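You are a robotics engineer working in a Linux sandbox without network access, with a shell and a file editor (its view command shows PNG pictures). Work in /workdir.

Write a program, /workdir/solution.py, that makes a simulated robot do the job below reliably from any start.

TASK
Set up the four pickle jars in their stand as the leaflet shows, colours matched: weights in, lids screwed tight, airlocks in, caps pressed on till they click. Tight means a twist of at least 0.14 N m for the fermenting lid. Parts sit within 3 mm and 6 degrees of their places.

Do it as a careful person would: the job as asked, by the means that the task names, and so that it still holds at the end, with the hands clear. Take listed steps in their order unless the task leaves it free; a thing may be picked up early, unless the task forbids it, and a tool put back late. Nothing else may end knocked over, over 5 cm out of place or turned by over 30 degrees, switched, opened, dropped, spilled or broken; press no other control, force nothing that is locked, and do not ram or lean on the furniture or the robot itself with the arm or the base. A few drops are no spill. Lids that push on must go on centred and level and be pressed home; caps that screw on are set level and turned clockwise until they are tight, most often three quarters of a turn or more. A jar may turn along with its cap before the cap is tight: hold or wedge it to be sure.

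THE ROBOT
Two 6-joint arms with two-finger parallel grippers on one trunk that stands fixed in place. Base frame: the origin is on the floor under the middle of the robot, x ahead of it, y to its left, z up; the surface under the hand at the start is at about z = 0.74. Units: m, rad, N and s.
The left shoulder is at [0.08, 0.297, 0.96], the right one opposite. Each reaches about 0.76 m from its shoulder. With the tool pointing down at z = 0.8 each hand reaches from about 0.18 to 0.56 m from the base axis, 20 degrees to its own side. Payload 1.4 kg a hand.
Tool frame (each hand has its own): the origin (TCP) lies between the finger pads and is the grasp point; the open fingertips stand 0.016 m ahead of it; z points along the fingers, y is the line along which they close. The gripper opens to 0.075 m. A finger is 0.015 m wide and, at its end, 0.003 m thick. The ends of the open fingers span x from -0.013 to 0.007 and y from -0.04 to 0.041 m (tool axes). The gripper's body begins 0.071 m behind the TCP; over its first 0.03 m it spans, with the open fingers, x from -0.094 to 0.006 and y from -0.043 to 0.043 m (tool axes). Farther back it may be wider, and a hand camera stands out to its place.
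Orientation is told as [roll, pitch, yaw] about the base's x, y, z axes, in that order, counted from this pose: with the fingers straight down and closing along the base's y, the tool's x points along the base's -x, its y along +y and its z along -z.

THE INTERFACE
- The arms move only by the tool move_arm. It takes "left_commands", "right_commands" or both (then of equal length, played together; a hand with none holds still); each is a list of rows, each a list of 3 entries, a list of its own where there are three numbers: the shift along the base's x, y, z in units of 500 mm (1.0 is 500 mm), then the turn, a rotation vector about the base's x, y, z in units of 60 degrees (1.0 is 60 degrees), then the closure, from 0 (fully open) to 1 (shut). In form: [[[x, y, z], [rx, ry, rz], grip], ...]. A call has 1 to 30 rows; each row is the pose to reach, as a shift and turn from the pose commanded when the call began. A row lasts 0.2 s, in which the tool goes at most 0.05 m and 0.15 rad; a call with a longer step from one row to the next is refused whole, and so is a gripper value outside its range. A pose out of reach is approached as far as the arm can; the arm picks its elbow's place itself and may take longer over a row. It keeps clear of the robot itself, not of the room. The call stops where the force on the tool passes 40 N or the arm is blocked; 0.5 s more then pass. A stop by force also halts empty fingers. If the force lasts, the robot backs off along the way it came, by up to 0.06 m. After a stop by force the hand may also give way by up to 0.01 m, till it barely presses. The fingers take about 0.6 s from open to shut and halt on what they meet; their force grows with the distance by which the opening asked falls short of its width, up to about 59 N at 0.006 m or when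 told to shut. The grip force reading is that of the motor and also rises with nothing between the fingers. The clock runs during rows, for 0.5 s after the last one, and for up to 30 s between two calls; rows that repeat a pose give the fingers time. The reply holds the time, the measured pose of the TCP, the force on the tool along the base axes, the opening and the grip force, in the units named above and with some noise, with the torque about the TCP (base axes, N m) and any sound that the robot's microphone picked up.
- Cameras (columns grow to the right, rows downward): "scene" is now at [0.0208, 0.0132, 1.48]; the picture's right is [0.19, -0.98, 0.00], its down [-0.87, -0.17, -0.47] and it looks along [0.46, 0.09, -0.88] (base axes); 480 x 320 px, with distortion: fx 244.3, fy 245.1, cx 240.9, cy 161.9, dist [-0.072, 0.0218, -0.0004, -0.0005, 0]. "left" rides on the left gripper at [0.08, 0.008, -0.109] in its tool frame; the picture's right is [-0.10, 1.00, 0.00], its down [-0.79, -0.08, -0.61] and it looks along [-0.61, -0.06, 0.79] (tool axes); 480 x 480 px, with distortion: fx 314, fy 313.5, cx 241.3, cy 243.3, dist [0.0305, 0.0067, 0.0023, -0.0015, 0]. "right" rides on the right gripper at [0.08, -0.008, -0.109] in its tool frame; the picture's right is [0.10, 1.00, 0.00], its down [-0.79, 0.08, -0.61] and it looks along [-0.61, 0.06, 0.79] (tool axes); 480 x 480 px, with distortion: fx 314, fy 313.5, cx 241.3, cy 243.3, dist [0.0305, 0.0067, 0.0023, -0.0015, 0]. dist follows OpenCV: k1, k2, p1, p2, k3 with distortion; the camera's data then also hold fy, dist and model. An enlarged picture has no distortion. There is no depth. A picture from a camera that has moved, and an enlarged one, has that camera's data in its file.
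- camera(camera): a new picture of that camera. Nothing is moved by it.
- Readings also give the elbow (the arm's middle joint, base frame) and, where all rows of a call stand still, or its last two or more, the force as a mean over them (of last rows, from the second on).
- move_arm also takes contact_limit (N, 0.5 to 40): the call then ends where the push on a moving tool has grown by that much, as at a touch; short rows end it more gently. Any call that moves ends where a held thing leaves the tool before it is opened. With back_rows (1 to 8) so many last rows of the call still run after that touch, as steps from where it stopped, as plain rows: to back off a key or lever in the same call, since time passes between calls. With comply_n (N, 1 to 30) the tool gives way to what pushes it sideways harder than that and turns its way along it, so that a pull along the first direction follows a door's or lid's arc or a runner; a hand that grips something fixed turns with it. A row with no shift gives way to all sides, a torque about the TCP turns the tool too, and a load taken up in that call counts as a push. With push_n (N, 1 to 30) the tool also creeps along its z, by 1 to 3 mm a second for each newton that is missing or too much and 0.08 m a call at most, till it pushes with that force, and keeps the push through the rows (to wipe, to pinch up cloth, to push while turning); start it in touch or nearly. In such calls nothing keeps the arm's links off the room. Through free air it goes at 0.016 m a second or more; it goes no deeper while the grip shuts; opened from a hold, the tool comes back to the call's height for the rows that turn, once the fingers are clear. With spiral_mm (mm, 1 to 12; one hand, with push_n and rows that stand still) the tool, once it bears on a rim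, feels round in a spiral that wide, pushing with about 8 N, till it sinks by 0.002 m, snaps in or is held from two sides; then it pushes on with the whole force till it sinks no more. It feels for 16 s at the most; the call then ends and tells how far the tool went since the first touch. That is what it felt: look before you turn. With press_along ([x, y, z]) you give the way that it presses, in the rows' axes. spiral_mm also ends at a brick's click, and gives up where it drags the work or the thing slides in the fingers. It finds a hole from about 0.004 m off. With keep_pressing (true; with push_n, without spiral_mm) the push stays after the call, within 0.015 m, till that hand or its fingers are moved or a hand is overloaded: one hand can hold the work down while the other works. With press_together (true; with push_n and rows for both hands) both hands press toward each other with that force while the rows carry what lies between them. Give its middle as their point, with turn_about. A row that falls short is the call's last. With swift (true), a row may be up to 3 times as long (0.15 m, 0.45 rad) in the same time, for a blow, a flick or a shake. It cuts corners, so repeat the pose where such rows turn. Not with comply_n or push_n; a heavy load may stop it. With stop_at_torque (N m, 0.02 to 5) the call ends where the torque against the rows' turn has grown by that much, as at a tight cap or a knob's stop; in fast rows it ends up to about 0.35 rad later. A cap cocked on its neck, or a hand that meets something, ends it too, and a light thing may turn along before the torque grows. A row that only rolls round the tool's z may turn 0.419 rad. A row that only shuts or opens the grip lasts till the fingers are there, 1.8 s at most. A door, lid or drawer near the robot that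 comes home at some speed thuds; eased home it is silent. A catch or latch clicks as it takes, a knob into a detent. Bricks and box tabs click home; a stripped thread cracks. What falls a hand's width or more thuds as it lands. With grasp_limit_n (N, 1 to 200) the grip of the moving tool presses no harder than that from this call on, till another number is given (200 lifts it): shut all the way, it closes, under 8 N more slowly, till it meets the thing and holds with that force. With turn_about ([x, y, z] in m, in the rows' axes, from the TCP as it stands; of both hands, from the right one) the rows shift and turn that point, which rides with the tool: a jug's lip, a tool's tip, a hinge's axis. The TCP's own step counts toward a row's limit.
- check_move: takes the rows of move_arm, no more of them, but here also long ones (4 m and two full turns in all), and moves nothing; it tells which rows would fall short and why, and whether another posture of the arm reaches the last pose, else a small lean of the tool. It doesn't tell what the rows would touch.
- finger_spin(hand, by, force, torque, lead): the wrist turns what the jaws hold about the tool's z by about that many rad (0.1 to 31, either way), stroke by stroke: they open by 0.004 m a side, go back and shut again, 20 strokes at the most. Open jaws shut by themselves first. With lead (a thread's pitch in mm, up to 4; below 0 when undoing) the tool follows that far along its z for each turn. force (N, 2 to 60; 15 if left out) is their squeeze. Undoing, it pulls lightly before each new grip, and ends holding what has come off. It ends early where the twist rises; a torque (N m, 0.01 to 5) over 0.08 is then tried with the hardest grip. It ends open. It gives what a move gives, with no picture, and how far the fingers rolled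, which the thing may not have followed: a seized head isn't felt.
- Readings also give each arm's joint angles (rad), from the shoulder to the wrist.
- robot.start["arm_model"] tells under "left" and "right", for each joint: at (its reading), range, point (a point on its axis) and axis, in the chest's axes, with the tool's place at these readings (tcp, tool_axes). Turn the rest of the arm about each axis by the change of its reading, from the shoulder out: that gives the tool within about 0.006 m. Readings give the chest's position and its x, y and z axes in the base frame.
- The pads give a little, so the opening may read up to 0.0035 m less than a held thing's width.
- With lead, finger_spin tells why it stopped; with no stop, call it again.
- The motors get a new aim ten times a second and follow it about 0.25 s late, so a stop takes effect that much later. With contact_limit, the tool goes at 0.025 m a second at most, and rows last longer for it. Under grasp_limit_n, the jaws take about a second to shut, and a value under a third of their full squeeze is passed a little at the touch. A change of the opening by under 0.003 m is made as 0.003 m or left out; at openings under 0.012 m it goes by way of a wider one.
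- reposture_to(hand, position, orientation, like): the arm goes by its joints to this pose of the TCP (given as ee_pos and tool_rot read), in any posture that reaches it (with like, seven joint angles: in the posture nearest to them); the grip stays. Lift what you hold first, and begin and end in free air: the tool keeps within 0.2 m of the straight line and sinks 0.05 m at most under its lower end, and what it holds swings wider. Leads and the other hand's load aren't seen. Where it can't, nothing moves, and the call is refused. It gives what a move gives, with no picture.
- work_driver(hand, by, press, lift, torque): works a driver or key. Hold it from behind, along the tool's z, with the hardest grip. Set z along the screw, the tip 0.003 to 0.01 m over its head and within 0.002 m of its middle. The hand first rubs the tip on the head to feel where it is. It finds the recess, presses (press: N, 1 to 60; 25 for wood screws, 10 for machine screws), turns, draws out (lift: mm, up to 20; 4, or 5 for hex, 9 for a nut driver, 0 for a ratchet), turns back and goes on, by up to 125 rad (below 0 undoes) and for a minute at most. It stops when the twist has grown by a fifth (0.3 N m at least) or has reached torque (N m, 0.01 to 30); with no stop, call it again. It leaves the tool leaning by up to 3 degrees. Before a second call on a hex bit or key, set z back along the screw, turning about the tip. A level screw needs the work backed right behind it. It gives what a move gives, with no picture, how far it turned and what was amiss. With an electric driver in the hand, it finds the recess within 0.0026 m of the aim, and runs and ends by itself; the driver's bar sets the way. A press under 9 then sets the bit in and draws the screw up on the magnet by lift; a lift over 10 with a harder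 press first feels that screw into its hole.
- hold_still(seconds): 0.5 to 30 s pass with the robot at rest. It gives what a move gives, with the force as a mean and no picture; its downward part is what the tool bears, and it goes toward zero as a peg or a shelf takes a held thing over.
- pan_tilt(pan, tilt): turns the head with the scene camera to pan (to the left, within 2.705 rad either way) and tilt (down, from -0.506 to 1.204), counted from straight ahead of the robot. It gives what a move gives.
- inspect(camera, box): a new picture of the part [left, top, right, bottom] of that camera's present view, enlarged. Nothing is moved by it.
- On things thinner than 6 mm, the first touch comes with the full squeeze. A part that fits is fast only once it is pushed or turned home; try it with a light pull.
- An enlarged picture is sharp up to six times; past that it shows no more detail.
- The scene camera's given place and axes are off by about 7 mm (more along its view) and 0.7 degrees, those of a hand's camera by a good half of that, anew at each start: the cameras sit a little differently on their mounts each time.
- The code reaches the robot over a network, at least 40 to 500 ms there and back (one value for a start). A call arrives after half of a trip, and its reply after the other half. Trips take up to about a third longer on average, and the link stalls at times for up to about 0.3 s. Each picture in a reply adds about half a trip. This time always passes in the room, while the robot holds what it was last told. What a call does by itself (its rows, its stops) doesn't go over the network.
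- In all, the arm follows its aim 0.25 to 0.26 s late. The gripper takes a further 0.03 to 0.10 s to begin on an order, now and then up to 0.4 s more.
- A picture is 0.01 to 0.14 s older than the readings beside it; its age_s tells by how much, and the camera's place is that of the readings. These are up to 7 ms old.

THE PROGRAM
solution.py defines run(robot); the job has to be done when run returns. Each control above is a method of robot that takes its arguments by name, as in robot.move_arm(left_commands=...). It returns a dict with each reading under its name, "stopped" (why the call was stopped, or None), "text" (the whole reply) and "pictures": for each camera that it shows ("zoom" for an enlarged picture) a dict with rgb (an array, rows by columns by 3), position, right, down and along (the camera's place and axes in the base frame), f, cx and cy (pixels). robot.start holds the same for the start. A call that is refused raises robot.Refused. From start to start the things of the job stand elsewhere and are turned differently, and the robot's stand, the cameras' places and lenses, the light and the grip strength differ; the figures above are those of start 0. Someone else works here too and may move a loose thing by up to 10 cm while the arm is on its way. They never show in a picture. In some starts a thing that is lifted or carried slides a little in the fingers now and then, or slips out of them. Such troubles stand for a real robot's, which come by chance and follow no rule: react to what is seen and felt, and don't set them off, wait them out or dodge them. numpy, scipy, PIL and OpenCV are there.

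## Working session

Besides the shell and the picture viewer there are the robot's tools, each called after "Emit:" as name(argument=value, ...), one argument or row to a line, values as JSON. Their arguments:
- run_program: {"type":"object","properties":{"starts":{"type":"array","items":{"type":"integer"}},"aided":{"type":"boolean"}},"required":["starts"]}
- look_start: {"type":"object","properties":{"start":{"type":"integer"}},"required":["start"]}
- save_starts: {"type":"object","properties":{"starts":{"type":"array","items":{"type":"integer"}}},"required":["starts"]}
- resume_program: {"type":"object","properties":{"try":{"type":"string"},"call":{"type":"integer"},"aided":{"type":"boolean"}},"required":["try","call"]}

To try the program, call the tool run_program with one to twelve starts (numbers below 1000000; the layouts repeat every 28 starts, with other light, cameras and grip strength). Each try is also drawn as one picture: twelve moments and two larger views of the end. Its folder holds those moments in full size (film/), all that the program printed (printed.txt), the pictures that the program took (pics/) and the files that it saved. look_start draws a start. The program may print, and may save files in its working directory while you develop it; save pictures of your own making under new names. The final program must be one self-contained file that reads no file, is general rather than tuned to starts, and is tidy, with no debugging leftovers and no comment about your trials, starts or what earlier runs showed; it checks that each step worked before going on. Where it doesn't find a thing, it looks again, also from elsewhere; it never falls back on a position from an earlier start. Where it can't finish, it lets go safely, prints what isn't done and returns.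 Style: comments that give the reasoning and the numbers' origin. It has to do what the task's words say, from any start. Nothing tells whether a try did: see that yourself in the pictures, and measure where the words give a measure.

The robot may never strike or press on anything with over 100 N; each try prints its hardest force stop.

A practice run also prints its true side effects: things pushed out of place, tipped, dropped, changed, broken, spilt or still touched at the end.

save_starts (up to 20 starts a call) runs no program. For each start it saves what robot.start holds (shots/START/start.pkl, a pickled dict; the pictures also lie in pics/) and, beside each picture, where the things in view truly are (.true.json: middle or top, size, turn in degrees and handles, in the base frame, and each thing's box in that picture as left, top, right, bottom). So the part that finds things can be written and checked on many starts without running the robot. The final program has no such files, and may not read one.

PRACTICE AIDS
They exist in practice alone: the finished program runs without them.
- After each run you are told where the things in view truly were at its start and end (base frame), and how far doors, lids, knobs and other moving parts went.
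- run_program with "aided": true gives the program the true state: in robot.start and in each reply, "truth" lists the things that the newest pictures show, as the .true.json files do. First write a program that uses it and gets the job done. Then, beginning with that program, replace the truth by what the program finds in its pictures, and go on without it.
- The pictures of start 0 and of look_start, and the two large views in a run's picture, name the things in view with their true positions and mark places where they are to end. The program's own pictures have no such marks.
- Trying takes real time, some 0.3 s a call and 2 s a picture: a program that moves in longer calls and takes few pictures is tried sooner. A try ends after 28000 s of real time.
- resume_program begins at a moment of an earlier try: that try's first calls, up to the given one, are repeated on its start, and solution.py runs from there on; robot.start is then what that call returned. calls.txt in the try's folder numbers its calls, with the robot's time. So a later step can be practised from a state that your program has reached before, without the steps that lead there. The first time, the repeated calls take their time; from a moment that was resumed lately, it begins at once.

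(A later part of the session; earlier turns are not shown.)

```bash
cd /workdir && cat src/f_survey.py
```

```text
# ------------------------------------------------------------------------------------------------
# Looking: finding things that are not yet known, and measuring those that are.
# ------------------------------------------------------------------------------------------------

SEEN = 0.42  # the share of its edges that confirms a known thing
FOUND, KEPT = 0.48, 0.42  # the vote that proves a new one, and the one that keeps it
# For each kind: the height and the radius of the patch of colour that hints at it.
HINT = {"jar": (0.07, 0.02), "lid": (0.016, 0.028), "weight": (0.009, 0.018), "airlock": (0.046, 0.011),
        "cap": (0.013, 0.015)}


def likeness(rgb, paint):
    """From 0 to 1: how near each pixel is to a paint. Hue varies least with the light, so it counts most."""
    hue, strength, value = cv2.split(cv2.cvtColor(rgb.astype(np.float32) + 4, cv2.COLOR_RGB2HSV))
    own_hue, own_strength, own_value = cv2.cvtColor(np.float32([[paint]]) + 4, cv2.COLOR_RGB2HSV)[0, 0]
    off = (np.square(((hue - own_hue + 180) % 360 - 180) / 20 * min(1.0, own_strength / 0.45))
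           + np.square((strength - own_strength) / (0.13 + 0.22 * own_strength)) + np.square(np.log(value / own_value) / 0.4))
    return np.exp(-0.5 * off)


def disc(radius):
    return cv2.getStructuringElement(cv2.MORPH_ELLIPSE, (2 * int(radius) + 1,) * 2)


def largest_patch(mask):
    count, labels, stats, _ = cv2.connectedComponentsWithStats(mask.astype(np.uint8))
    return labels == (1 + np.argmax(stats[1:, cv2.CC_STAT_AREA]) if count > 1 else -1)


def pixels_of(mask):
    return np.argwhere(mask)[:, ::-1]


def patches(picture, paint, radius, where=True):
    """Pixels in the middle of patches of this colour and about this radius, the plainest first."""
    size = radius * picture.f / norm(picture.on_plane(picture.size * [0.5, 0.6], TABLE_Z) - picture.pose.p)
    alike = cv2.GaussianBlur(likeness(picture.rgb, paint) * ((picture.hidden == 0) & where), (0, 0), 0.55 * size)
    peaks = pixels_of((alike > 0.2) & (alike >= cv2.dilate(alike, np.ones((2 * int(size) + 1,) * 2))))
    return peaks[np.argsort(-alike[peaks[:, 1], peaks[:, 0]])]


def lying(point, heading, kind):
    """The pose of a thing on its side, with its middle over point and its top toward heading."""
    R = about(2, heading) @ about(1, np.pi / 2)
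    return Pose(np.r_[point[:2], TABLE_Z + RADIUS[kind]] - R[:, 2] * HEIGHT[kind] / 2, R)


def envelope(kind, margin=0.0):
    """Points round a thing's foot and top, in its own frame."""
    return np.array([[(RADIUS[kind] + margin) * np.cos(a), (RADIUS[kind] + margin) * np.sin(a), z]
                     for a in np.arange(8) * np.pi / 4 for z in (-margin, HEIGHT[kind] + margin)])


def resting(picture, kind, pose):
    """The pose on the table that looks the same in this picture."""
    pixel = picture.project(pose(UP * HEIGHT[kind] / 2))
    if is_lying(pose):
        return lying(picture.on_plane(pixel, TABLE_Z + RADIUS[kind]), np.arctan2(*pose.z[1::-1]), kind)
    return Pose(picture.on_plane(pixel, TABLE_Z + HEIGHT[kind] / 2) - UP * HEIGHT[kind] / 2)


def agreement(picture, kind, colour, pose, others):
    """From 0 to 1: how well the colours within a thing's outline are those expected."""
    corners = picture.project(pose(envelope(kind)))
    pixels = lattice(*np.linspace(corners.min(0), corners.max(0), 24).T, [0])[:, :2]
    pixels = pixels[picture.shows(pixels)]
    if len(pixels) < 40:
        return 0.0
    rays, behind = picture.rays(pixels), picture.backdrop(picture.on_plane(pixels, TABLE_Z))
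    expected = cast(picture.pose.p, rays, [(kind, colour, pose)] + others, behind)[1]
    own = np.abs(expected - cast(picture.pose.p, rays, others, behind)[1]).sum(1) > 1
    off = (picture.sample(pixels[:, None], 0.8)[:, 0] - expected @ OPPONENT.T)[own] / (45, 25, 35)
    return float(np.exp(-0.5 * np.square(off).sum(1)).mean()) if own.any() else 0.0


def covers(picture, kind, pose, other):
    """Whether most of a thing at the other pose would show within the outline of one at this pose."""
    outlines = [cv2.convexHull(picture.project(each(envelope(kind))).astype(np.float32)) for each in (pose, other)]
    return cv2.intersectConvexConvex(*outlines)[0] > 0.6 * cv2.contourArea(outlines[1])


class Block:
    """An obstacle: a rectangle (middle, heading, half sides), widened by radius, solid up to top."""

    def __init__(self, middle, heading, half, top, radius=0.0):
        self.middle, self.heading, self.half = np.array(middle[:2], float), heading, np.array(half, float)
        self.top, self.radius = top, radius

    @classmethod
    def around(cls, points, top):
        middle, sides, angle = cv2.minAreaRect(points[:, :2].astype(np.float32))
        return cls(middle, angle * DEG, np.array(sides) / 2, top)

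    def outside(self, points):
        """How far the points lie outside it, seen from above; negative within."""
        over = np.abs((np.asarray(points)[..., :2] - self.middle) @ about(2, self.heading)[:2, :2]) - self.half
        return np.linalg.norm(np.maximum(over, 0), axis=-1) + np.minimum(over.max(-1), 0) - self.radius


def block_of(thing):
    pose = thing.pose
    if thing.kind == "stand":
        return Block(pose((STAND_LOW + STAND_HIGH) / 2), np.arctan2(*pose.R[1::-1, 0]), (STAND_HIGH - STAND_LOW)[:2] / 2,
                     TABLE_Z + STAND_HIGH[2])
    height, radius = HEIGHT[thing.kind], RADIUS[thing.kind]
    if is_lying(pose):
        return Block(thing.middle, np.arctan2(*pose.z[1::-1]), (height / 2, radius), thing.middle[2] + radius)
    return Block(thing.middle, 0, (0, 0), pose.p[2] + height, radius)


class World:
    def __init__(self, robot, arm_type):
        self.robot, self.belief = robot, Belief()
        self.arms = {hand: arm_type(self, hand, robot.start) for hand in SIDE}
        self.stand = Thing(self.belief, "stand")
        self.things = [self.stand] + [Thing(self.belief, kind, colour if kind in ("jar", "lid") else None)
                                      for kind in HEIGHT for colour in COLOURS]
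        self.head = self.leaflet = self.rack = None
        self.table = Block((0.6, 0), 0, (0.35, 0.7), TABLE_Z)  # a first guess, until it is seen

    def known(self, kind=None):
        return [thing for thing in self.things if thing.local is not None and kind in (None, thing.kind)]

    def parts(self):
        return [thing for thing in self.known() if thing is not self.stand]

    def seated(self, kind, colour):
        return self.stand if kind == "stand" else next((thing for thing in self.known(kind) if thing.seat == colour), None)

    def stack(self, colour):
        return [thing for thing in self.known() if thing.seat == colour]

    def read(self, reading):
        for arm in self.arms.values():
            arm.read(reading)

    def scene(self, without=None):
        return [(thing.kind, thing.colour, thing.pose) for thing in self.known() if thing is not without]

    def enlarge(self, camera, box):
        return self.robot.inspect(camera=camera.hand, box=box)["pictures"]["zoom"]

    def prepare(self, data, camera):
        """Mark where the robot hides the view, and even out the light by the table's colour."""
        picture = Picture(data)
        picture.pose, picture.backdrop = camera.view()[0], self.backdrop
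        hulls = [hull for arm in self.arms.values() for hull in arm.hulls(arm is not camera)]
        for hull in hulls + [PLATE] * (camera is self.head):
            picture.hide(hull)
        grid = lattice(np.arange(8, picture.size[0], 12), np.arange(8, picture.size[1], 12), [0])[:, :2].astype(int)
        grid = grid[picture.shows(grid) & (self.table.outside(picture.on_plane(grid, TABLE_Z)) < -0.02)]
        colours = picture.rgb[grid[:, 1], grid[:, 0]].astype(float)
        colours = colours[(colours[:, 2] > 1.12 * colours[:, 0]) & (colours[:, 2] > colours[:, 1])]
        if len(colours) > 60:  # the table's sheen shifts its colour, so only half of a cast is taken out
            gain = np.log(PAINT["table"] / np.median(colours, axis=0))
            camera.gain = np.exp(np.clip((gain + gain.mean()) / 2, -0.6, 0.9))
        # Burnt-out white has to stay white, so the curve bends at the middle.
        curve = np.dstack([np.interp(np.arange(256), (0, 150 / max(gain, 1), 255), (0, 150 * min(gain, 1), 255))
                           for gain in camera.gain])
        picture.rgb = cv2.LUT(picture.rgb, curve.astype(np.uint8))
        return picture

    def backdrop(self, points):
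        """The colour seen toward these points of the table's plane: the table's, or that of leaflet and walls."""
        pale = self.table.outside(points) > 0
        if self.leaflet:
            pale |= self.leaflet.outside(points) < -0.005
        return np.where(pale[:, None], np.array(PAINT["wall"], float), PAINT["table"])

    def through_hand(self, arm):
        picture = self.prepare(self.enlarge(arm, [0, 0, 480, 480]), arm)
        arm.calibrate_mount(picture)
        return picture

    def through_head(self, point, zoom):
        return self.prepare(self.enlarge(self.head, self.head.box(point, zoom)), self.head)

    def panorama(self):
        """The table in six enlarged pictures, joined into one."""
        head = self.head
        f, centre, size = 2.9 * head.f, np.array([800.0, 340.0]), (1600, 690)
        joined, filled = np.zeros(size[::-1] + (3,), np.uint8), np.zeros(size[::-1], bool)
        for left, top in itertools.product((8, 162, 316), (58, 166)):
            data = self.enlarge(head, [left, top, left + 162, top + 110])
            tile = self.prepare(data, head)
            move = np.c_[f / tile.f * np.eye(2), centre - f / tile.f * tile.centre]
            tile = cv2.warpAffine(np.dstack([tile.rgb, 255 - 255 * tile.hidden]), move, size)
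            whole = tile[..., 3] == 255
            joined[whole], filled = tile[whole, :3], filled | whole
        picture = Picture(dict(data, rgb=joined, f=f, cx=centre[0], cy=centre[1]))
        picture.pose, picture.backdrop, picture.hidden[~filled] = head.pose, self.backdrop, 1
        return picture

    def measure(self, picture, camera, thing):
        """Fit a known thing and learn from it. True if seen, False if surely not there, else None."""
        eye, eye_slopes = camera.view()
        picture.pose = eye
        pose, slopes = thing.frame()
        distance = (thing.middle - eye.p) @ eye.z
        slopes = slopes - carried(eye_slopes, pose.p - eye.p)
        # No fit is trusted beyond 0.15 mm plus a quarter of a pixel.
        floor = 1.5e-4 + 0.25 * distance / picture.f
        floor = np.diag([floor] * 3 + [floor / (0.15 if thing is self.stand else 0.03)] * 3) ** 2
        expected = slopes @ self.belief.cov @ slopes.T + floor
        prior = 2 * expected + thing.freedom()
        radius = min(70, 2 * np.sqrt(np.trace(prior[:3, :3]) / 2) * picture.f / distance)
        fit = Fit(picture, thing.kind, thing.colour, pose, self.scene(thing), prior, radius)
        trace("   ", camera.hand, thing, fit.count, round(fit.in_view, 2), round(fit.score, 2), np.round(pose.twist_to(fit.pose) * ([1e3] * 3 + [57] * 3), 1))
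        # The wider the search, the better a chance match can be; the stand's straight edges match easily.
        least = np.interp(radius * distance / picture.f, (0.015, 0.04), (0.62, 0.75) if thing is self.stand else (SEEN, 0.65))
        seated = isinstance(thing.parent, Thing)
        if fit.count < 20 or fit.score < least:  # in the stand, glass and neighbours blur a thing's edges
            clear = fit.in_view > 0.7 and fit.count >= 40 and self.unhidden(eye, thing) and not (seated and fit.score > 0.3)
            return False if clear else None
        pull = fit.information @ pose.twist_to(fit.pose) + fit.pull
        jump = np.linalg.solve(np.eye(6) + fit.information @ expected, pull)
        if jump @ expected @ jump > 16:  # more than four sigmas: the thing has shifted, or the fit is wrong
            if seated or (thing.holder and camera is self.head):  # the head sees little of what a hand holds
                return True
            thing.loosen(thing.freedom())
        blunt = np.linalg.inv(np.eye(6) + fit.information @ floor)
        self.belief.update(slopes, blunt @ fit.information, blunt @ pull)
        return True

    def unhidden(self, eye, thing):
        if thing is self.stand:
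            return False
        points = thing.pose(lattice((-0.7, 0.7), (-0.7, 0.7), (0.2, 0.9)) * [RADIUS[thing.kind], RADIUS[thing.kind], HEIGHT[thing.kind]])
        depth = cast(eye.p, unit(points - eye.p), self.scene(thing))[0]
        return np.mean(depth > np.linalg.norm(points - eye.p, axis=1)) > 0.7

    def observe(self, picture, camera, first=(), most=21):
        """Measure the things in view, the given ones first, then the plainest. Returns each one's verdict."""
        def plainness(thing):
            return norm(thing.middle - picture.pose.p) / RADIUS.get(thing.kind, 0.1)

        def in_view(thing):
            margin = -0.6 * picture.f * RADIUS.get(thing.kind, 0.2) / norm(thing.middle - picture.pose.p)
            pixel = picture.project(thing.middle)
            return ((thing.middle - picture.pose.p) @ picture.pose.z > 0.05
                    and (pixel > margin).all() and (pixel < picture.size - margin).all())

        rest = sorted((thing for thing in self.known() if thing not in first), key=plainness)
        chosen = [thing for thing in list(first) + rest if in_view(thing)][:most]
        return {thing: self.measure(picture, camera, thing) for thing in chosen}

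    def align(self, picture, arm):
        """Large corrections are not linear, so a first pass only brings an arm's model near the truth.

        Round things of a colour of their own come first: a wide search can't mistake them."""
        cov, head, poses = self.belief.cov.copy(), self.head.pose, [thing.local for thing in self.things]
        self.observe(picture, arm, self.known("lid") + self.known("jar"), 7)
        self.belief.cov, self.head.pose = cov, head
        for thing, pose in zip(self.things, poses):
            thing.local = pose

    def map_room(self, picture):
        """The table, and the white leaflet that stands on it."""
        top = (likeness(picture.rgb, PAINT["table"]) > 0.55).astype(np.uint8)
        top = largest_patch(cv2.morphologyEx(top, cv2.MORPH_OPEN, disc(3)))
        self.table = Block.around(picture.on_plane(pixels_of(top), TABLE_Z), TABLE_Z)
        paper = ((likeness(picture.rgb, PAINT["white"]) > 0.45) & self.over_table(picture)).astype(np.uint8)
        paper = cv2.morphologyEx(paper, cv2.MORPH_CLOSE, disc(3))
        paper = largest_patch(cv2.morphologyEx(paper, cv2.MORPH_OPEN, np.ones((7, 45))))  # wider than any part
        if paper.sum() > 2000:
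            hull = picture.on_plane(cv2.convexHull(pixels_of(paper))[:, 0], TABLE_Z)
            sides = [(a, b) for a, b in zip(hull, np.roll(hull, 1, 0)) if a[0] + b[0] < 2 * hull[:, 0].max() - 0.08]
            a, b = max(sides, key=lambda side: abs(side[0][1] - side[1][1]))  # its foot
            R = rot(swing(EYE[1], (a - b) * np.sign(a[1] - b[1])))
            foot = (hull - a) @ R
            ends = foot[foot[:, 0] < 0.04, 1]
            self.leaflet = Block(a + R @ [0.1, (ends.min() + ends.max()) / 2, 0], np.arctan2(R[1, 0], R[0, 0]),
                                 (0.105, np.ptp(ends) / 2 + 0.01), TABLE_Z + 0.4)

    def over_table(self, picture):
        return (self.table.outside(picture.floor()) < -0.01) & (picture.hidden == 0)

    def find_rack(self, picture):
        """The low, dark wooden rack is whatever brown on the table no known thing accounts for."""
        red, blue = picture.rgb[..., 0], picture.rgb[..., 2]
        brown = ((red > blue) & (red < 190) & self.over_table(picture)).astype(np.uint8)
        for thing in self.parts():
            cv2.fillConvexPoly(brown, cv2.convexHull(picture.project(thing.pose(envelope(thing.kind, 0.005))).astype(np.int32)), 0)
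        for block in filter(None, [self.leaflet, *map(block_of, self.known("stand"))]):
            brown[block.outside(picture.floor()) < 0.03] = 0
        count, labels, stats, middles = cv2.connectedComponentsWithStats(cv2.morphologyEx(brown, cv2.MORPH_OPEN, disc(4)))
        areas = stats[:, cv2.CC_STAT_AREA] * (np.arange(count) > 0)
        if areas.max() > 600:
            pieces = np.flatnonzero((areas > 250) & (np.abs(middles - middles[np.argmax(areas)]) < (190, 40)).all(1))
            # It measures 0.23 by 0.044 by 0.018 m. Its top and its front show; either end may be hidden.
            self.rack = Block.around(picture.on_plane(pixels_of(np.isin(labels, pieces)), TABLE_Z + 0.009), TABLE_Z + 0.018)
            length = np.argmax(self.rack.half)
            self.rack.half[length] = max(self.rack.half[length], 0.23 - self.rack.half[length])
            self.rack.half[1 - length] = max(0.022, self.rack.half[1 - length] - 0.007)

    def find_stand(self, picture):
        """Two of its labels, patches of their colours at the right distance, give a guess to fit."""
        labels = {colour: picture.on_plane(patches(picture, PAINT[colour], 0.007)[:20], TABLE_Z + STAND_HIGH[2])
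                  for colour in COLOURS}
        guesses, best = [stand.pose for stand in self.known("stand")], None
        for a, b in sorted(itertools.combinations(COLOURS, 2), key=lambda pair: POCKET_X[pair[0]] - POCKET_X[pair[1]]):
            for first, last in itertools.product(labels[a], labels[b]):
                if abs(norm(last - first) / (POCKET_X[b] - POCKET_X[a]) - 1) < 0.15:
                    R = about(2, np.arctan2(*(last - first)[1::-1]))
                    guesses.append(Pose((first + last) / 2 - R @ [(POCKET_X[a] + POCKET_X[b]) / 2, LABEL_Y, STAND_HIGH[2]], R))
            fits = [Fit(picture, "stand", None, guess, self.scene(self.stand), spread(0.02, 0.01, DEG, 0.05), 20) for guess in guesses]
            guesses, best = [], max(filter(None, fits + [best]), key=lambda fit: fit.score, default=None)
            if best and best.score > 0.7:
                break
        trace("stand", best and best.score)
        if best and best.score > FOUND + 0.1 and best.count > 100:
            flat = Pose(picture.on_plane(picture.project(best.pose.p), TABLE_Z), rot(swing(best.pose.z, UP)) @ best.pose.R)
            if self.stand.local is None or norm(self.stand.pose.twist_to(flat) * [1, 1, 0, 0, 0, 0.2]) > 0.012:
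                self.stand.put(flat, sliding("stand", flat, 0.02))

    def hints(self, picture, kind, colour):
        """Points of the table over which a patch of this thing's colour lies."""
        paint = PICKLE[colour] if kind == "jar" else PAINT[colour or {"weight": "clay", "cap": "orange"}.get(kind, "white")]
        height, radius = HINT[kind]
        pale = self.leaflet and kind in ("airlock", "weight")  # these would merge with the paper
        peaks = patches(picture, paint, radius, self.leaflet.outside(picture.floor()) > 0 if pale else True)
        points = picture.on_plane(peaks, TABLE_Z + height)
        free = self.table.outside(points) < -0.005
        if self.leaflet:
            free &= self.leaflet.outside(points) > 0
        if pale:  # before the leaflet only the lower part shows against the table
            cut = self.leaflet.outside(picture.on_plane(peaks, TABLE_Z)) < 0.025
            return np.vstack([points[free], picture.on_plane(peaks[free & cut], TABLE_Z + height / 2)])
        return points[free]

    def taken(self, kind, pose):
        """Whether a thing at this pose would lie within a known one."""
        axis = pose(np.outer((0.1, 0.5, 0.9), UP) * HEIGHT[kind])
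        return any(thing.holder is None and block_of(thing).outside(axis).min() < 0.5 * RADIUS[kind] for thing in self.known())

    def try_hint(self, picture, kind, colour, point):
        """Poses at which a thing near this point fits the picture, upright or on its side."""
        reach = picture.f / norm(point - picture.pose.p)
        guess = Pose(np.r_[point[:2], TABLE_Z])
        fits = [Fit(picture, kind, colour, guess, self.scene(), spread(0.015, 0.003, DEG), 0.018 * reach)]
        if fits[0].score < 0.8 and kind in ("airlock", "jar"):
            point = picture.on_plane(picture.project(point), TABLE_Z + RADIUS[kind])
            guesses = [lying(point, heading, kind) for heading in np.arange(0, 360, 15) * DEG]
            edges = [Edges(picture, kind, colour, guess, [], 24) for guess in guesses]
            scores = np.array([each.search(0.028 * reach)[1] if len(each) > 12 else 0 for each in edges])
            fits += [Fit(picture, kind, colour, guesses[i], self.scene(), spread(0.015, 0.003, DEG, 0.2), 0.028 * reach)
                     for i in np.argsort(-scores)[:2] if scores[i] > 0.35]
        poses = [resting(picture, kind, fit.pose) for fit in fits if fit.score > SEEN and fit.count >= 40]
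        return [pose for pose in poses if self.table.outside(pose.p) < 0 and not self.taken(kind, pose)]

    def vote(self, pictures, kind, colour, pose, others):
        """How well edges and colours bear a pose out, over all pictures that show it apart from its like."""
        total, weights = 0.0, 0.1
        for picture in pictures:
            if any(covers(picture, kind, other, pose) for like, own, other in others if (like, own) == (kind, colour)):
                continue
            radius = 0.005 * picture.f / norm(pose.p - picture.pose.p)
            fit = Fit(picture, kind, colour, pose, others, spread(0.002, 0.001, 0.5 * DEG), radius)
            weight = min(1.0, fit.count / 100)
            if weight:
                total += weight * np.sqrt(fit.score * agreement(picture, kind, colour, fit.pose, others))
                weights += weight
        return total / weights - 0.05 * is_lying(pose)

    def review(self, pictures):
        """Give up loose things that these pictures, taken together, don't bear out."""
        for thing in sorted(self.parts(), key=lambda thing: not is_lying(thing.pose)):
            vote = self.vote(pictures, thing.kind, thing.colour, thing.pose, self.scene(thing))
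            trace("  review", thing, thing.pose.p, round(vote, 2))
            if thing.seat is None and vote < KEPT:
                thing.forget()

    def search(self, pictures):
        """Try the missing things at their hints. Plain ones go first, so that they can't pass for others."""
        for kinds, least in ((("lid", "cap", "weight"), FOUND + 0.08), (("jar", "airlock", "lid", "cap", "weight"), FOUND)):
            for kind, colour in dict.fromkeys((t.kind, t.colour) for kind in kinds for t in self.things if t.kind == kind):
                vacant = [t for t in self.things if (t.kind, t.colour) == (kind, colour) and t.local is None]
                poses = [pose for picture in pictures if vacant for point in self.hints(picture, kind, colour)[:16]
                         if not self.taken(kind, Pose(point)) for pose in self.try_hint(picture, kind, colour, point)]
                votes = [self.vote(pictures, kind, colour, pose, self.scene()) for pose in poses]
                for i in np.argsort(votes)[::-1]:
                    trace("  cand", kind, colour, round(votes[i], 2), least, poses[i].p, is_lying(poses[i]), len(vacant))
                    if (vacant and votes[i] > least and not self.taken(kind, poses[i])
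                            and self.vote(pictures, kind, colour, poses[i], self.scene()) > least):
                        vacant.pop().put(poses[i], sliding(kind, poses[i], 0.004))
```

```bash
cd /workdir && cat src/b_shapes.py src/c_vision.py; cat xf.py mk.py ed.py
```

```text
# ------------------------------------------------------------------------------------------------
# What the things look like. Sizes are measured in enlarged pictures; a thing's frame has its
# origin in the middle of its foot and z along its axis.
# ------------------------------------------------------------------------------------------------

PAINT = {"green": (48, 158, 72), "red": (215, 40, 40), "yellow": (245, 215, 70),
         "purple": (120, 50, 190), "orange": (245, 140, 55), "table": (100, 140, 185),
         "wood": (230, 175, 110), "clay": (228, 208, 178), "black": (38, 38, 42),
         "white": (235, 238, 240), "ring": (45, 85, 150), "wall": (225, 228, 230)}
PICKLE = {"green": (190, 212, 150), "red": (225, 170, 178), "yellow": (228, 155, 85),
          "purple": (130, 58, 105)}
SHADE = 0.68  # walls look about this much darker than tops

HEIGHT = {"jar": 0.095, "weight": 0.023, "lid": 0.026, "airlock": 0.074, "cap": 0.013}
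RADIUS = {"jar": 0.028, "weight": 0.0215, "lid": 0.030, "airlock": 0.015, "cap": 0.018}

STAND_LOW, STAND_HIGH = np.array([-0.185, -0.056, 0.003]), np.array([0.185, 0.042, 0.0261])
POCKET_X = dict(zip(COLOURS, (-0.135, -0.045, 0.045, 0.135)))
POCKET_R = 0.0291
LABEL_Y, LABEL_HALF = -0.0435, (0.027, 0.008)


@functools.lru_cache(None)
def solids(kind, colour):
    """A round thing as cone frusta: (lower radius, upper radius, lower z, upper z, wall colour,
    end colour or None for a sleeve, how much it hides)."""
    def bevelled(r, z0, z1, paint):
        paint = np.array(paint, float)
        return [(r, r, z0, z1 - 0.0008, SHADE * paint, paint, 1), (r, r - 0.0008, z1 - 0.0008, z1, paint, paint, 1)]

    if kind == "jar":  # the glass hardly shows; the pickles and the band do
        pickle = np.array(PICKLE[colour], float)
        return [(0.0245, 0.0249, 0.0015, 0.0697, 0.5 * pickle + (15, 35, 40), pickle, 1),
                (0.0281, 0.0281, 0.0298, 0.0536, 0.8 * np.array(PAINT[colour]), None, 1)]
    if kind == "weight":
        clay = np.array(PAINT["clay"], float)
        return [(0.0216, 0.0216, 0.001, 0.0085, SHADE * clay, clay, 1)] + bevelled(0.007, 0.0085, 0.023, clay)
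    if kind == "lid":
        return bevelled(0.030, 0.0, 0.016, PAINT[colour]) + bevelled(0.0102, 0.016, 0.026, PAINT["black"])
    if kind == "cap":
        return bevelled(0.018, 0.0003, 0.0129, PAINT["orange"])
    white = np.array(PAINT["white"], float)  # an airlock: stem, inner bell, blue ring, clear shell
    return [(0.0044, 0.0044, 0.0004, 0.0116, 0.65 * white, 0.65 * white, 1),
            (0.0095, 0.0095, 0.032, 0.060, 0.85 * white, white, 1),
            (0.015, 0.015, 0.0444, 0.0457, np.array(PAINT["ring"], float), None, 1),
            (0.009, 0.0149, 0.0116, 0.0234, 0.9 * white, None, 0.35),
            (0.0149, 0.0148, 0.0234, 0.0736, 0.9 * white, white, 0.35)]


def outline(kind, colour, eye, spacing):
    """Points, tangents (own frame) along all that may show as an edge from eye."""
    points, tangents, tags = [], [], []

    def line(a, b, tag):
        a, b = np.array(a, float), np.array(b, float)
        n = max(1, round(norm(b - a) / spacing))
        points.append(a + (np.arange(n)[:, None] + 0.5) / n * (b - a))
        tangents.append(np.tile(unit(b - a), (n, 1)))
        tags.append(np.tile(tag, (n, 1)))

    def ring(x, r, z, tag):
        n = max(8, round(2 * np.pi * r / spacing))
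        c, s = np.cos(np.arange(n) * 2 * np.pi / n), np.sin(np.arange(n) * 2 * np.pi / n)
        points.append(np.c_[x + r * c, r * s, np.full(n, z)])
        tangents.append(np.c_[-s, c, np.zeros(n)])
        tags.append(np.tile(tag, (n, 1)))

    def rectangle(x0, y0, x1, y1, z, tag):
        corners = [(x0, y0, z), (x1, y0, z), (x1, y1, z), (x0, y1, z)]
        for i in range(4):
            line(corners[i - 1], corners[i], (tag, i))

    if kind == "stand":
        top = STAND_HIGH[2]
        rectangle(*STAND_LOW[:2], *STAND_HIGH[:2], top, 0)
        for x in POCKET_X.values():
            rectangle(x - LABEL_HALF[0], LABEL_Y - LABEL_HALF[1], x + LABEL_HALF[0], LABEL_Y + LABEL_HALF[1], top, 1)
            ring(x, POCKET_R, top, (2, 0))
    else:
        for i, (r0, r1, z0, z1, *_) in enumerate(solids(kind, colour)):
            ring(0, r0, z0, (i, 0))
            ring(0, r1, z1, (i, 1))
            # A wall's silhouette lies where the plane through the eye touches it.
            reach = (r0 + (r1 - r0) * (eye[2] - z0) / (z1 - z0)) / (norm(eye[:2]) + 1e-9)
            if abs(reach) < 1 and z1 - z0 > 0.003:
                for a in np.arctan2(eye[1], eye[0]) + np.array([-1, 1]) * np.arccos(reach):
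                    line((r0 * np.cos(a), r0 * np.sin(a), z0), (r1 * np.cos(a), r1 * np.sin(a), z1), (i, 2))
    return np.vstack(points), np.vstack(tangents), np.vstack(tags)


def hit_frustum(o, d, r0, r1, z0, z1, closed):
    """Distances at which the rays o + t d first meet a frustum, and whether at an end."""
    k = (r1 - r0) / (z1 - z0)
    rho = r0 + k * (o[2] - z0)
    a = d[:, 0] ** 2 + d[:, 1] ** 2 - (k * d[:, 2]) ** 2
    b = o[0] * d[:, 0] + o[1] * d[:, 1] - k * d[:, 2] * rho
    disc = b * b - a * (o[0] ** 2 + o[1] ** 2 - rho ** 2)
    t = (-b - np.sqrt(np.abs(disc))) / (a + 1e-15)
    z = o[2] + t * d[:, 2]
    t = np.where((disc > 0) & (t > 0) & (z >= z0) & (z <= z1), t, np.inf)
    at_end = np.zeros(len(d), bool)
    if closed and not z0 < o[2] < z1:
        r, z = (r1, z1) if o[2] > z1 else (r0, z0)
        te = (z - o[2]) / (d[:, 2] + 1e-15)
        at_end = (te > 0) & ((o[0] + te * d[:, 0]) ** 2 + (o[1] + te * d[:, 1]) ** 2 < r * r)
        t = np.where(at_end, te, t)
    return t, at_end


def hit_box(o, d, low, high):
    t0, t1 = (low - o) / (d + 1e-15), (high - o) / (d + 1e-15)
    enter, leave = np.minimum(t0, t1).max(1), np.maximum(t0, t1).min(1)
    return np.where((enter < leave) & (enter > 0), enter, np.inf)


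def stand_colours(points):
    colours = np.tile(np.array(PAINT["wood"], float), (len(points), 1))
    on_top = points[:, 2] > STAND_HIGH[2] - 1e-6
    for colour, x in POCKET_X.items():
        label = (np.abs(points[:, 0] - x) < LABEL_HALF[0]) & (np.abs(points[:, 1] - LABEL_Y) < LABEL_HALF[1])
        colours[label & on_top] = PAINT[colour]
        colours[np.hypot(points[:, 0] - x, points[:, 1]) < POCKET_R] *= 0.8
    colours[~on_top] *= SHADE
    return colours


def cast(eye, rays, scene, behind=PAINT["table"]):
    """Distance and colour of what each ray meets. scene: a list of (kind, colour, pose)."""
    depth = np.full(len(rays), np.inf)
    seen = np.zeros((len(rays), 3)) + behind
    veils = []
    for kind, colour, pose in scene:
        o, d = (eye - pose.p) @ pose.R, rays @ pose.R
        if kind == "stand":
            t = hit_box(o, d, STAND_LOW, STAND_HIGH)
            near = t < depth
            depth[near], seen[near] = t[near], stand_colours(o + t[near, None] * d[near])
            continue
        middle = UP * HEIGHT[kind] / 2 - o
        if (middle @ middle - (d @ middle) ** 2).min() > RADIUS[kind] ** 2 + HEIGHT[kind] ** 2 / 4:
            continue
        for r0, r1, z0, z1, wall, end, hides in solids(kind, colour):
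            t, at_end = hit_frustum(o, d, r0, r1, z0, z1, end is not None)
            paint = np.where(at_end[:, None], wall if end is None else end, wall)
            if hides < 1:
                veils.append((t, paint, hides))
            else:
                near = t < depth
                depth[near], seen[near] = t[near], paint[near]
    for t, paint, hides in veils:
        near = t < depth - 2e-4
        seen[near] += hides * (paint[near] - seen[near])
    return depth, seen


# ------------------------------------------------------------------------------------------------
# Fitting those shapes to the edges in a picture.
# ------------------------------------------------------------------------------------------------

# Brightness, red - green and yellow - blue. Brightness counts less, since shadows change it.
OPPONENT = np.array([[0.3, 0.3, 0.3], [0.7, -0.7, 0.0], [0.4, 0.4, -0.8]], np.float32)


class Picture:
    """An enlarged (hence undistorted) picture. pose: the camera, with x right, y down, z ahead."""

    def __init__(self, data):
        self.rgb = np.ascontiguousarray(data["rgb"][..., :3])
        self.f, self.centre = data["f"], np.array([data["cx"], data["cy"]])
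        axes = np.c_[data["right"], data["down"], data["along"]]
        self.told = self.pose = Pose(data["position"], Rotation.from_matrix(axes).as_matrix())
        self.size = np.array(self.rgb.shape[1::-1])
        self.hidden = np.zeros(self.rgb.shape[:2], np.uint8)  # where the robot is in the way
        self.blurred, self.backdrop = {}, None

    def project(self, points):
        local = (np.asarray(points) - self.pose.p) @ self.pose.R
        return self.centre + self.f * local[..., :2] / np.maximum(local[..., 2:], 1e-3)

    def rays(self, pixels):
        flat = (np.asarray(pixels, float) - self.centre) / self.f
        return unit(np.concatenate([flat, np.ones_like(flat[..., :1])], -1) @ self.pose.R.T)

    def on_plane(self, pixels, z):
        rays = self.rays(pixels)
        return self.pose.p + rays * ((z - self.pose.p[2]) / np.minimum(rays[..., 2:], -1e-3))

    def floor(self):
        """For each pixel, the point of the table's plane that lies behind it."""
        return self.on_plane(np.stack(np.meshgrid(*map(np.arange, self.size)), -1), TABLE_Z)

    def shows(self, pixels, margin=3):
        inside = ((pixels > margin) & (pixels < self.size - 1 - margin)).all(-1)
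        at = np.clip(pixels, 0, self.size - 1).astype(int)
        return inside & (self.hidden[at[..., 1], at[..., 0]] == 0)

    def hide(self, points):
        """Mark the convex hull of these points as hidden."""
        points = points[(points - self.pose.p) @ self.pose.z > 0.015]
        if len(points) > 2:
            hull = cv2.convexHull(np.clip(self.project(points), -9000, 9000).astype(np.int32))
            cv2.fillConvexPoly(self.hidden, hull, 1)

    def sample(self, pixels, blur):
        if blur not in self.blurred:
            self.blurred[blur] = cv2.GaussianBlur(self.rgb.astype(np.float32) @ OPPONENT.T, (0, 0), blur)
        return cv2.remap(self.blurred[blur], pixels.astype(np.float32), None, cv2.INTER_LINEAR,
                         borderMode=cv2.BORDER_REPLICATE)


class Edges:
    """The edges of one thing that a picture should show, each with its expected change of colour."""

    def __init__(self, picture, kind, colour, pose, others, count=70):
        self.picture = picture
        eye = picture.pose.p
        distance = norm(pose.p - eye)
        spacing = 0.005 if kind == "stand" else 2 * np.pi * RADIUS[kind] / count
        spacing = max(spacing, 2.0 * distance / picture.f)
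        points, tangents, tags = outline(kind, colour, pose.inv()(eye), spacing)
        world = pose(points)
        pixels = picture.project(world)
        along = picture.project(world + 1e-3 * tangents @ pose.R.T) - pixels
        normals = unit(along)[:, ::-1] * [1, -1]
        # Rays just either side of each point tell whether it is an edge, and of which colours.
        scene = [(kind, colour, pose)] + others
        step = normals * 1e-4 * picture.f / distance
        sides = np.vstack([pixels + step, pixels - step])
        behind = np.tile(picture.backdrop(picture.on_plane(pixels, TABLE_Z)), (2, 1))
        depth, seen = cast(eye, picture.rays(sides), scene, behind)
        n = len(points)
        change = (seen[:n] - seen[n:]) @ OPPONENT.T
        size = np.linalg.norm(change, axis=1)
        free = np.maximum(depth[:n], depth[n:]) > np.linalg.norm(world - eye, axis=1) - 0.0015
        edge = free & (size > 12) & ((world - eye) @ picture.pose.z > 0.03)
        keep = edge & picture.shows(pixels)
        self.in_view = keep.sum() / max(edge.sum(), 1)
        self.points, self.tangents, self.tags = points[keep], tangents[keep], tags[keep]
        self.change, self.size = unit(change[keep]), size[keep]
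        self.normals, self.pixels = normals[keep], pixels[keep]

    def __len__(self):
        return len(self.points)

    def strength(self, difference):
        """How well differences of colour (edges by places by 3) agree with the expected ones."""
        part = np.einsum("ijk,ik->ij", difference, self.change)
        cosine = part / (np.linalg.norm(difference, axis=2) + 1e-6)
        return np.maximum(part, 0) * np.clip((cosine - 0.3) / 0.5, 0, 1)

    def search(self, radius):
        """The shift (pixels, within radius) at which the picture suits these edges best; its score."""
        stride = int(np.clip(round(radius / 10), 1, 3))
        steps = np.arange(-int(radius / stride), int(radius / stride) + 1) * stride
        shifts = np.stack(np.meshgrid(steps, steps), -1).reshape(-1, 2)
        shifts = shifts[np.hypot(*shifts.T) <= radius]
        at = self.pixels[:, None] + shifts
        across = self.normals[:, None] * (0.8 + stride)
        blur = 0.4 + 0.5 * stride
        strength = self.strength(self.picture.sample(at + across, blur) - self.picture.sample(at - across, blur))
        weight = np.sqrt(self.size)
        score = weight @ np.minimum(strength / (0.4 * self.size[:, None]), 1) / weight.sum()
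        best = np.argmax(score)
        return shifts[best].astype(float), float(score[best])

    def measure(self, pose, span):
        """For each edge: its offset along its normal (pixels), a weight, and the change of that
        offset with a twist of the thing."""
        picture = self.picture
        world = pose(self.points)
        pixels = picture.project(world)
        offsets = np.arange(-span - 1.5, span + 1.6, 0.5)
        at = pixels[:, None] + offsets[:, None] * self.normals[:, None]
        profile = picture.sample(at, 0.8)
        strength = self.strength(profile[:, 4:] - profile[:, :-4])
        offsets = offsets[2:-2]
        middle = strength[:, 1:-1]
        peaks = np.where((middle >= strength[:, :-2]) & (middle > strength[:, 2:]), middle, 0)
        best = np.argmax(peaks * np.exp(-0.5 * (offsets[1:-1] / span) ** 2), 1)
        row = np.arange(len(self))
        a, b, c = (strength[row, best + i] for i in range(3))
        offset = offsets[best + 1] + 0.25 * (a - c) / np.minimum(a - 2 * b + c, -1e-6)
        peak = peaks[row, best]
        weight = np.clip((peak - 0.04 * self.size - 1.5) / 15, 0, 1) * picture.shows(pixels)
        local = (world - picture.pose.p) @ picture.pose.R
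        slope = np.c_[self.normals, -(self.normals * local[:, :2]).sum(1) / local[:, 2]]
        slope = slope * (picture.f / local[:, 2:]) @ picture.pose.R.T
        return np.where(weight > 0, offset, 0), weight, np.c_[slope, np.cross(world - pose.p, slope)]


class Fit:
    """A thing's pose as a picture shows it. prior: the covariance of a twist from the guess."""

    def __init__(self, picture, kind, colour, guess, others, prior, radius):
        self.pose, self.score, self.support, self.count = guess, 0.0, 0.0, 0
        self.information, self.pull = np.zeros((6, 6)), np.zeros(6)
        edges = Edges(picture, kind, colour, guess, others)
        self.in_view = edges.in_view
        if len(edges) < 12:
            return
        firmness = np.linalg.inv(prior + 1e-12 * np.eye(6))
        shift, self.score = edges.search(radius)
        slopes = edges.measure(guess, 1)[2]
        self.step(guess, firmness, edges.normals @ shift, np.full(len(edges), 0.2), slopes)
        coarse = max(3.0, 0.002 * picture.f / norm(guess.p - picture.pose.p))
        for i, span in enumerate((1.5 * coarse, coarse, coarse, 2.5, 2.0, 2.0)):
            if i in (0, 3):
                edges = Edges(picture, kind, colour, self.pose, others)
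                if len(edges) < 12:
                    return
            offset, weight, slopes = edges.measure(self.pose, span)
            robust = weight / (1 + (offset / (0.4 * span)) ** 2)
            self.step(guess, firmness, offset, robust, slopes)
        self.edges, self.offset, self.weight = edges, offset, weight
        self.count, self.in_view = len(edges), edges.in_view
        self.score = edges.search(1.5)[1]
        self.support = float(np.mean((weight > 0.15) & (np.abs(offset) < 1.2)))

    def step(self, guess, firmness, offset, weight, slopes):
        self.information = slopes.T @ (slopes * weight[:, None])
        pull = slopes.T @ (offset * weight)
        twist = np.linalg.solve(self.information + firmness, pull - firmness @ guess.twist_to(self.pose))
        self.pose = self.pose.nudged(twist)
        self.pull = pull - self.information @ twist
def main(robot): run_job(robot)
"""mk.py final | mk.py exp.py [run call]  (exp.py defines main(robot); with run+call, STATE holds the snapshot)"""
import sys,glob,re,pickle,base64
s=''.join(open(f).read() for f in sorted(glob.glob('/workdir/src/*.py')))
if sys.argv[1]=='final':
    s=re.sub(r'^ *(trace|snapshot|check|record)\(.*\n','',s,flags=re.M)
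else:
    s=s.replace('\ndef run(robot):','\ndef run_job(robot):')+open('dev.py').read()+open(sys.argv[1]).read(); n=0
    if len(sys.argv)>2:
        n=int(sys.argv[3]); s+='\nSTATE=%r\n'%base64.b64encode(pickle.load(open(f'runs/{sys.argv[2]}/states.pkl','rb'))[n]).decode()
    s+=f'\ndef run(robot): harness(robot,main,{n})\n'
compile(s,'solution.py','exec'); open('/workdir/solution.py','w').write(s)
"""ed.py: replace a whole def/class-method by name. usage: from ed import *; sub(file, old, new); redef(file, new_source)"""
import re
def sub(f,a,b,n=1):
    f='/workdir/src/'+f; s=open(f).read()
    assert s.count(a)>=1,('missing',a[:60]); assert n!=1 or s.count(a)==1,('ambiguous',a[:60])
    open(f,'w').write(s.replace(a,b))
def redef(f,src,after=None):
    """replace each def in src (same indentation) or insert it after def `after`"""
    p='/workdir/src/'+f; s=open(p).read()
    src=src.strip('\n'); ind=re.match(r' *',src).group()
    for part in re.split(r'\n+(?=%s(?:def|class) )'%ind,src):
        name=re.match(r' *(?:def|class) (\w+)',part).group(1)
        def span(n):
            ms=list(re.finditer(r'^%s(?:def|class) %s\b.*\n(?:(?:%s +.*)?\n)*'%(ind,n,ind),s,re.M))
            assert len(ms)<=1,('ambiguous',n)
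            return (ms[0].start(),ms[0].start()+len(ms[0].group().rstrip('\n'))) if ms else None
        m=span(name)
        if m: s=s[:m[0]]+part+s[m[1]:]
        else:
            m=span(after); assert m,('no place for',name); s=s[:m[1]]+('\n\n' if ind else '\n\n\n')+part+s[m[1]:]
        after=name
    open(p,'w').write(s)
def undef(f,name,ind='    '):
    p='/workdir/src/'+f; s=open(p).read()
    s,n=re.subn(r'^%s(?:def|class) %s\b.*\n(?:(?:%s +.*)?\n)*'%(ind,name,ind),'',s,flags=re.M); assert n==1
    open(p,'w').write(s)
```

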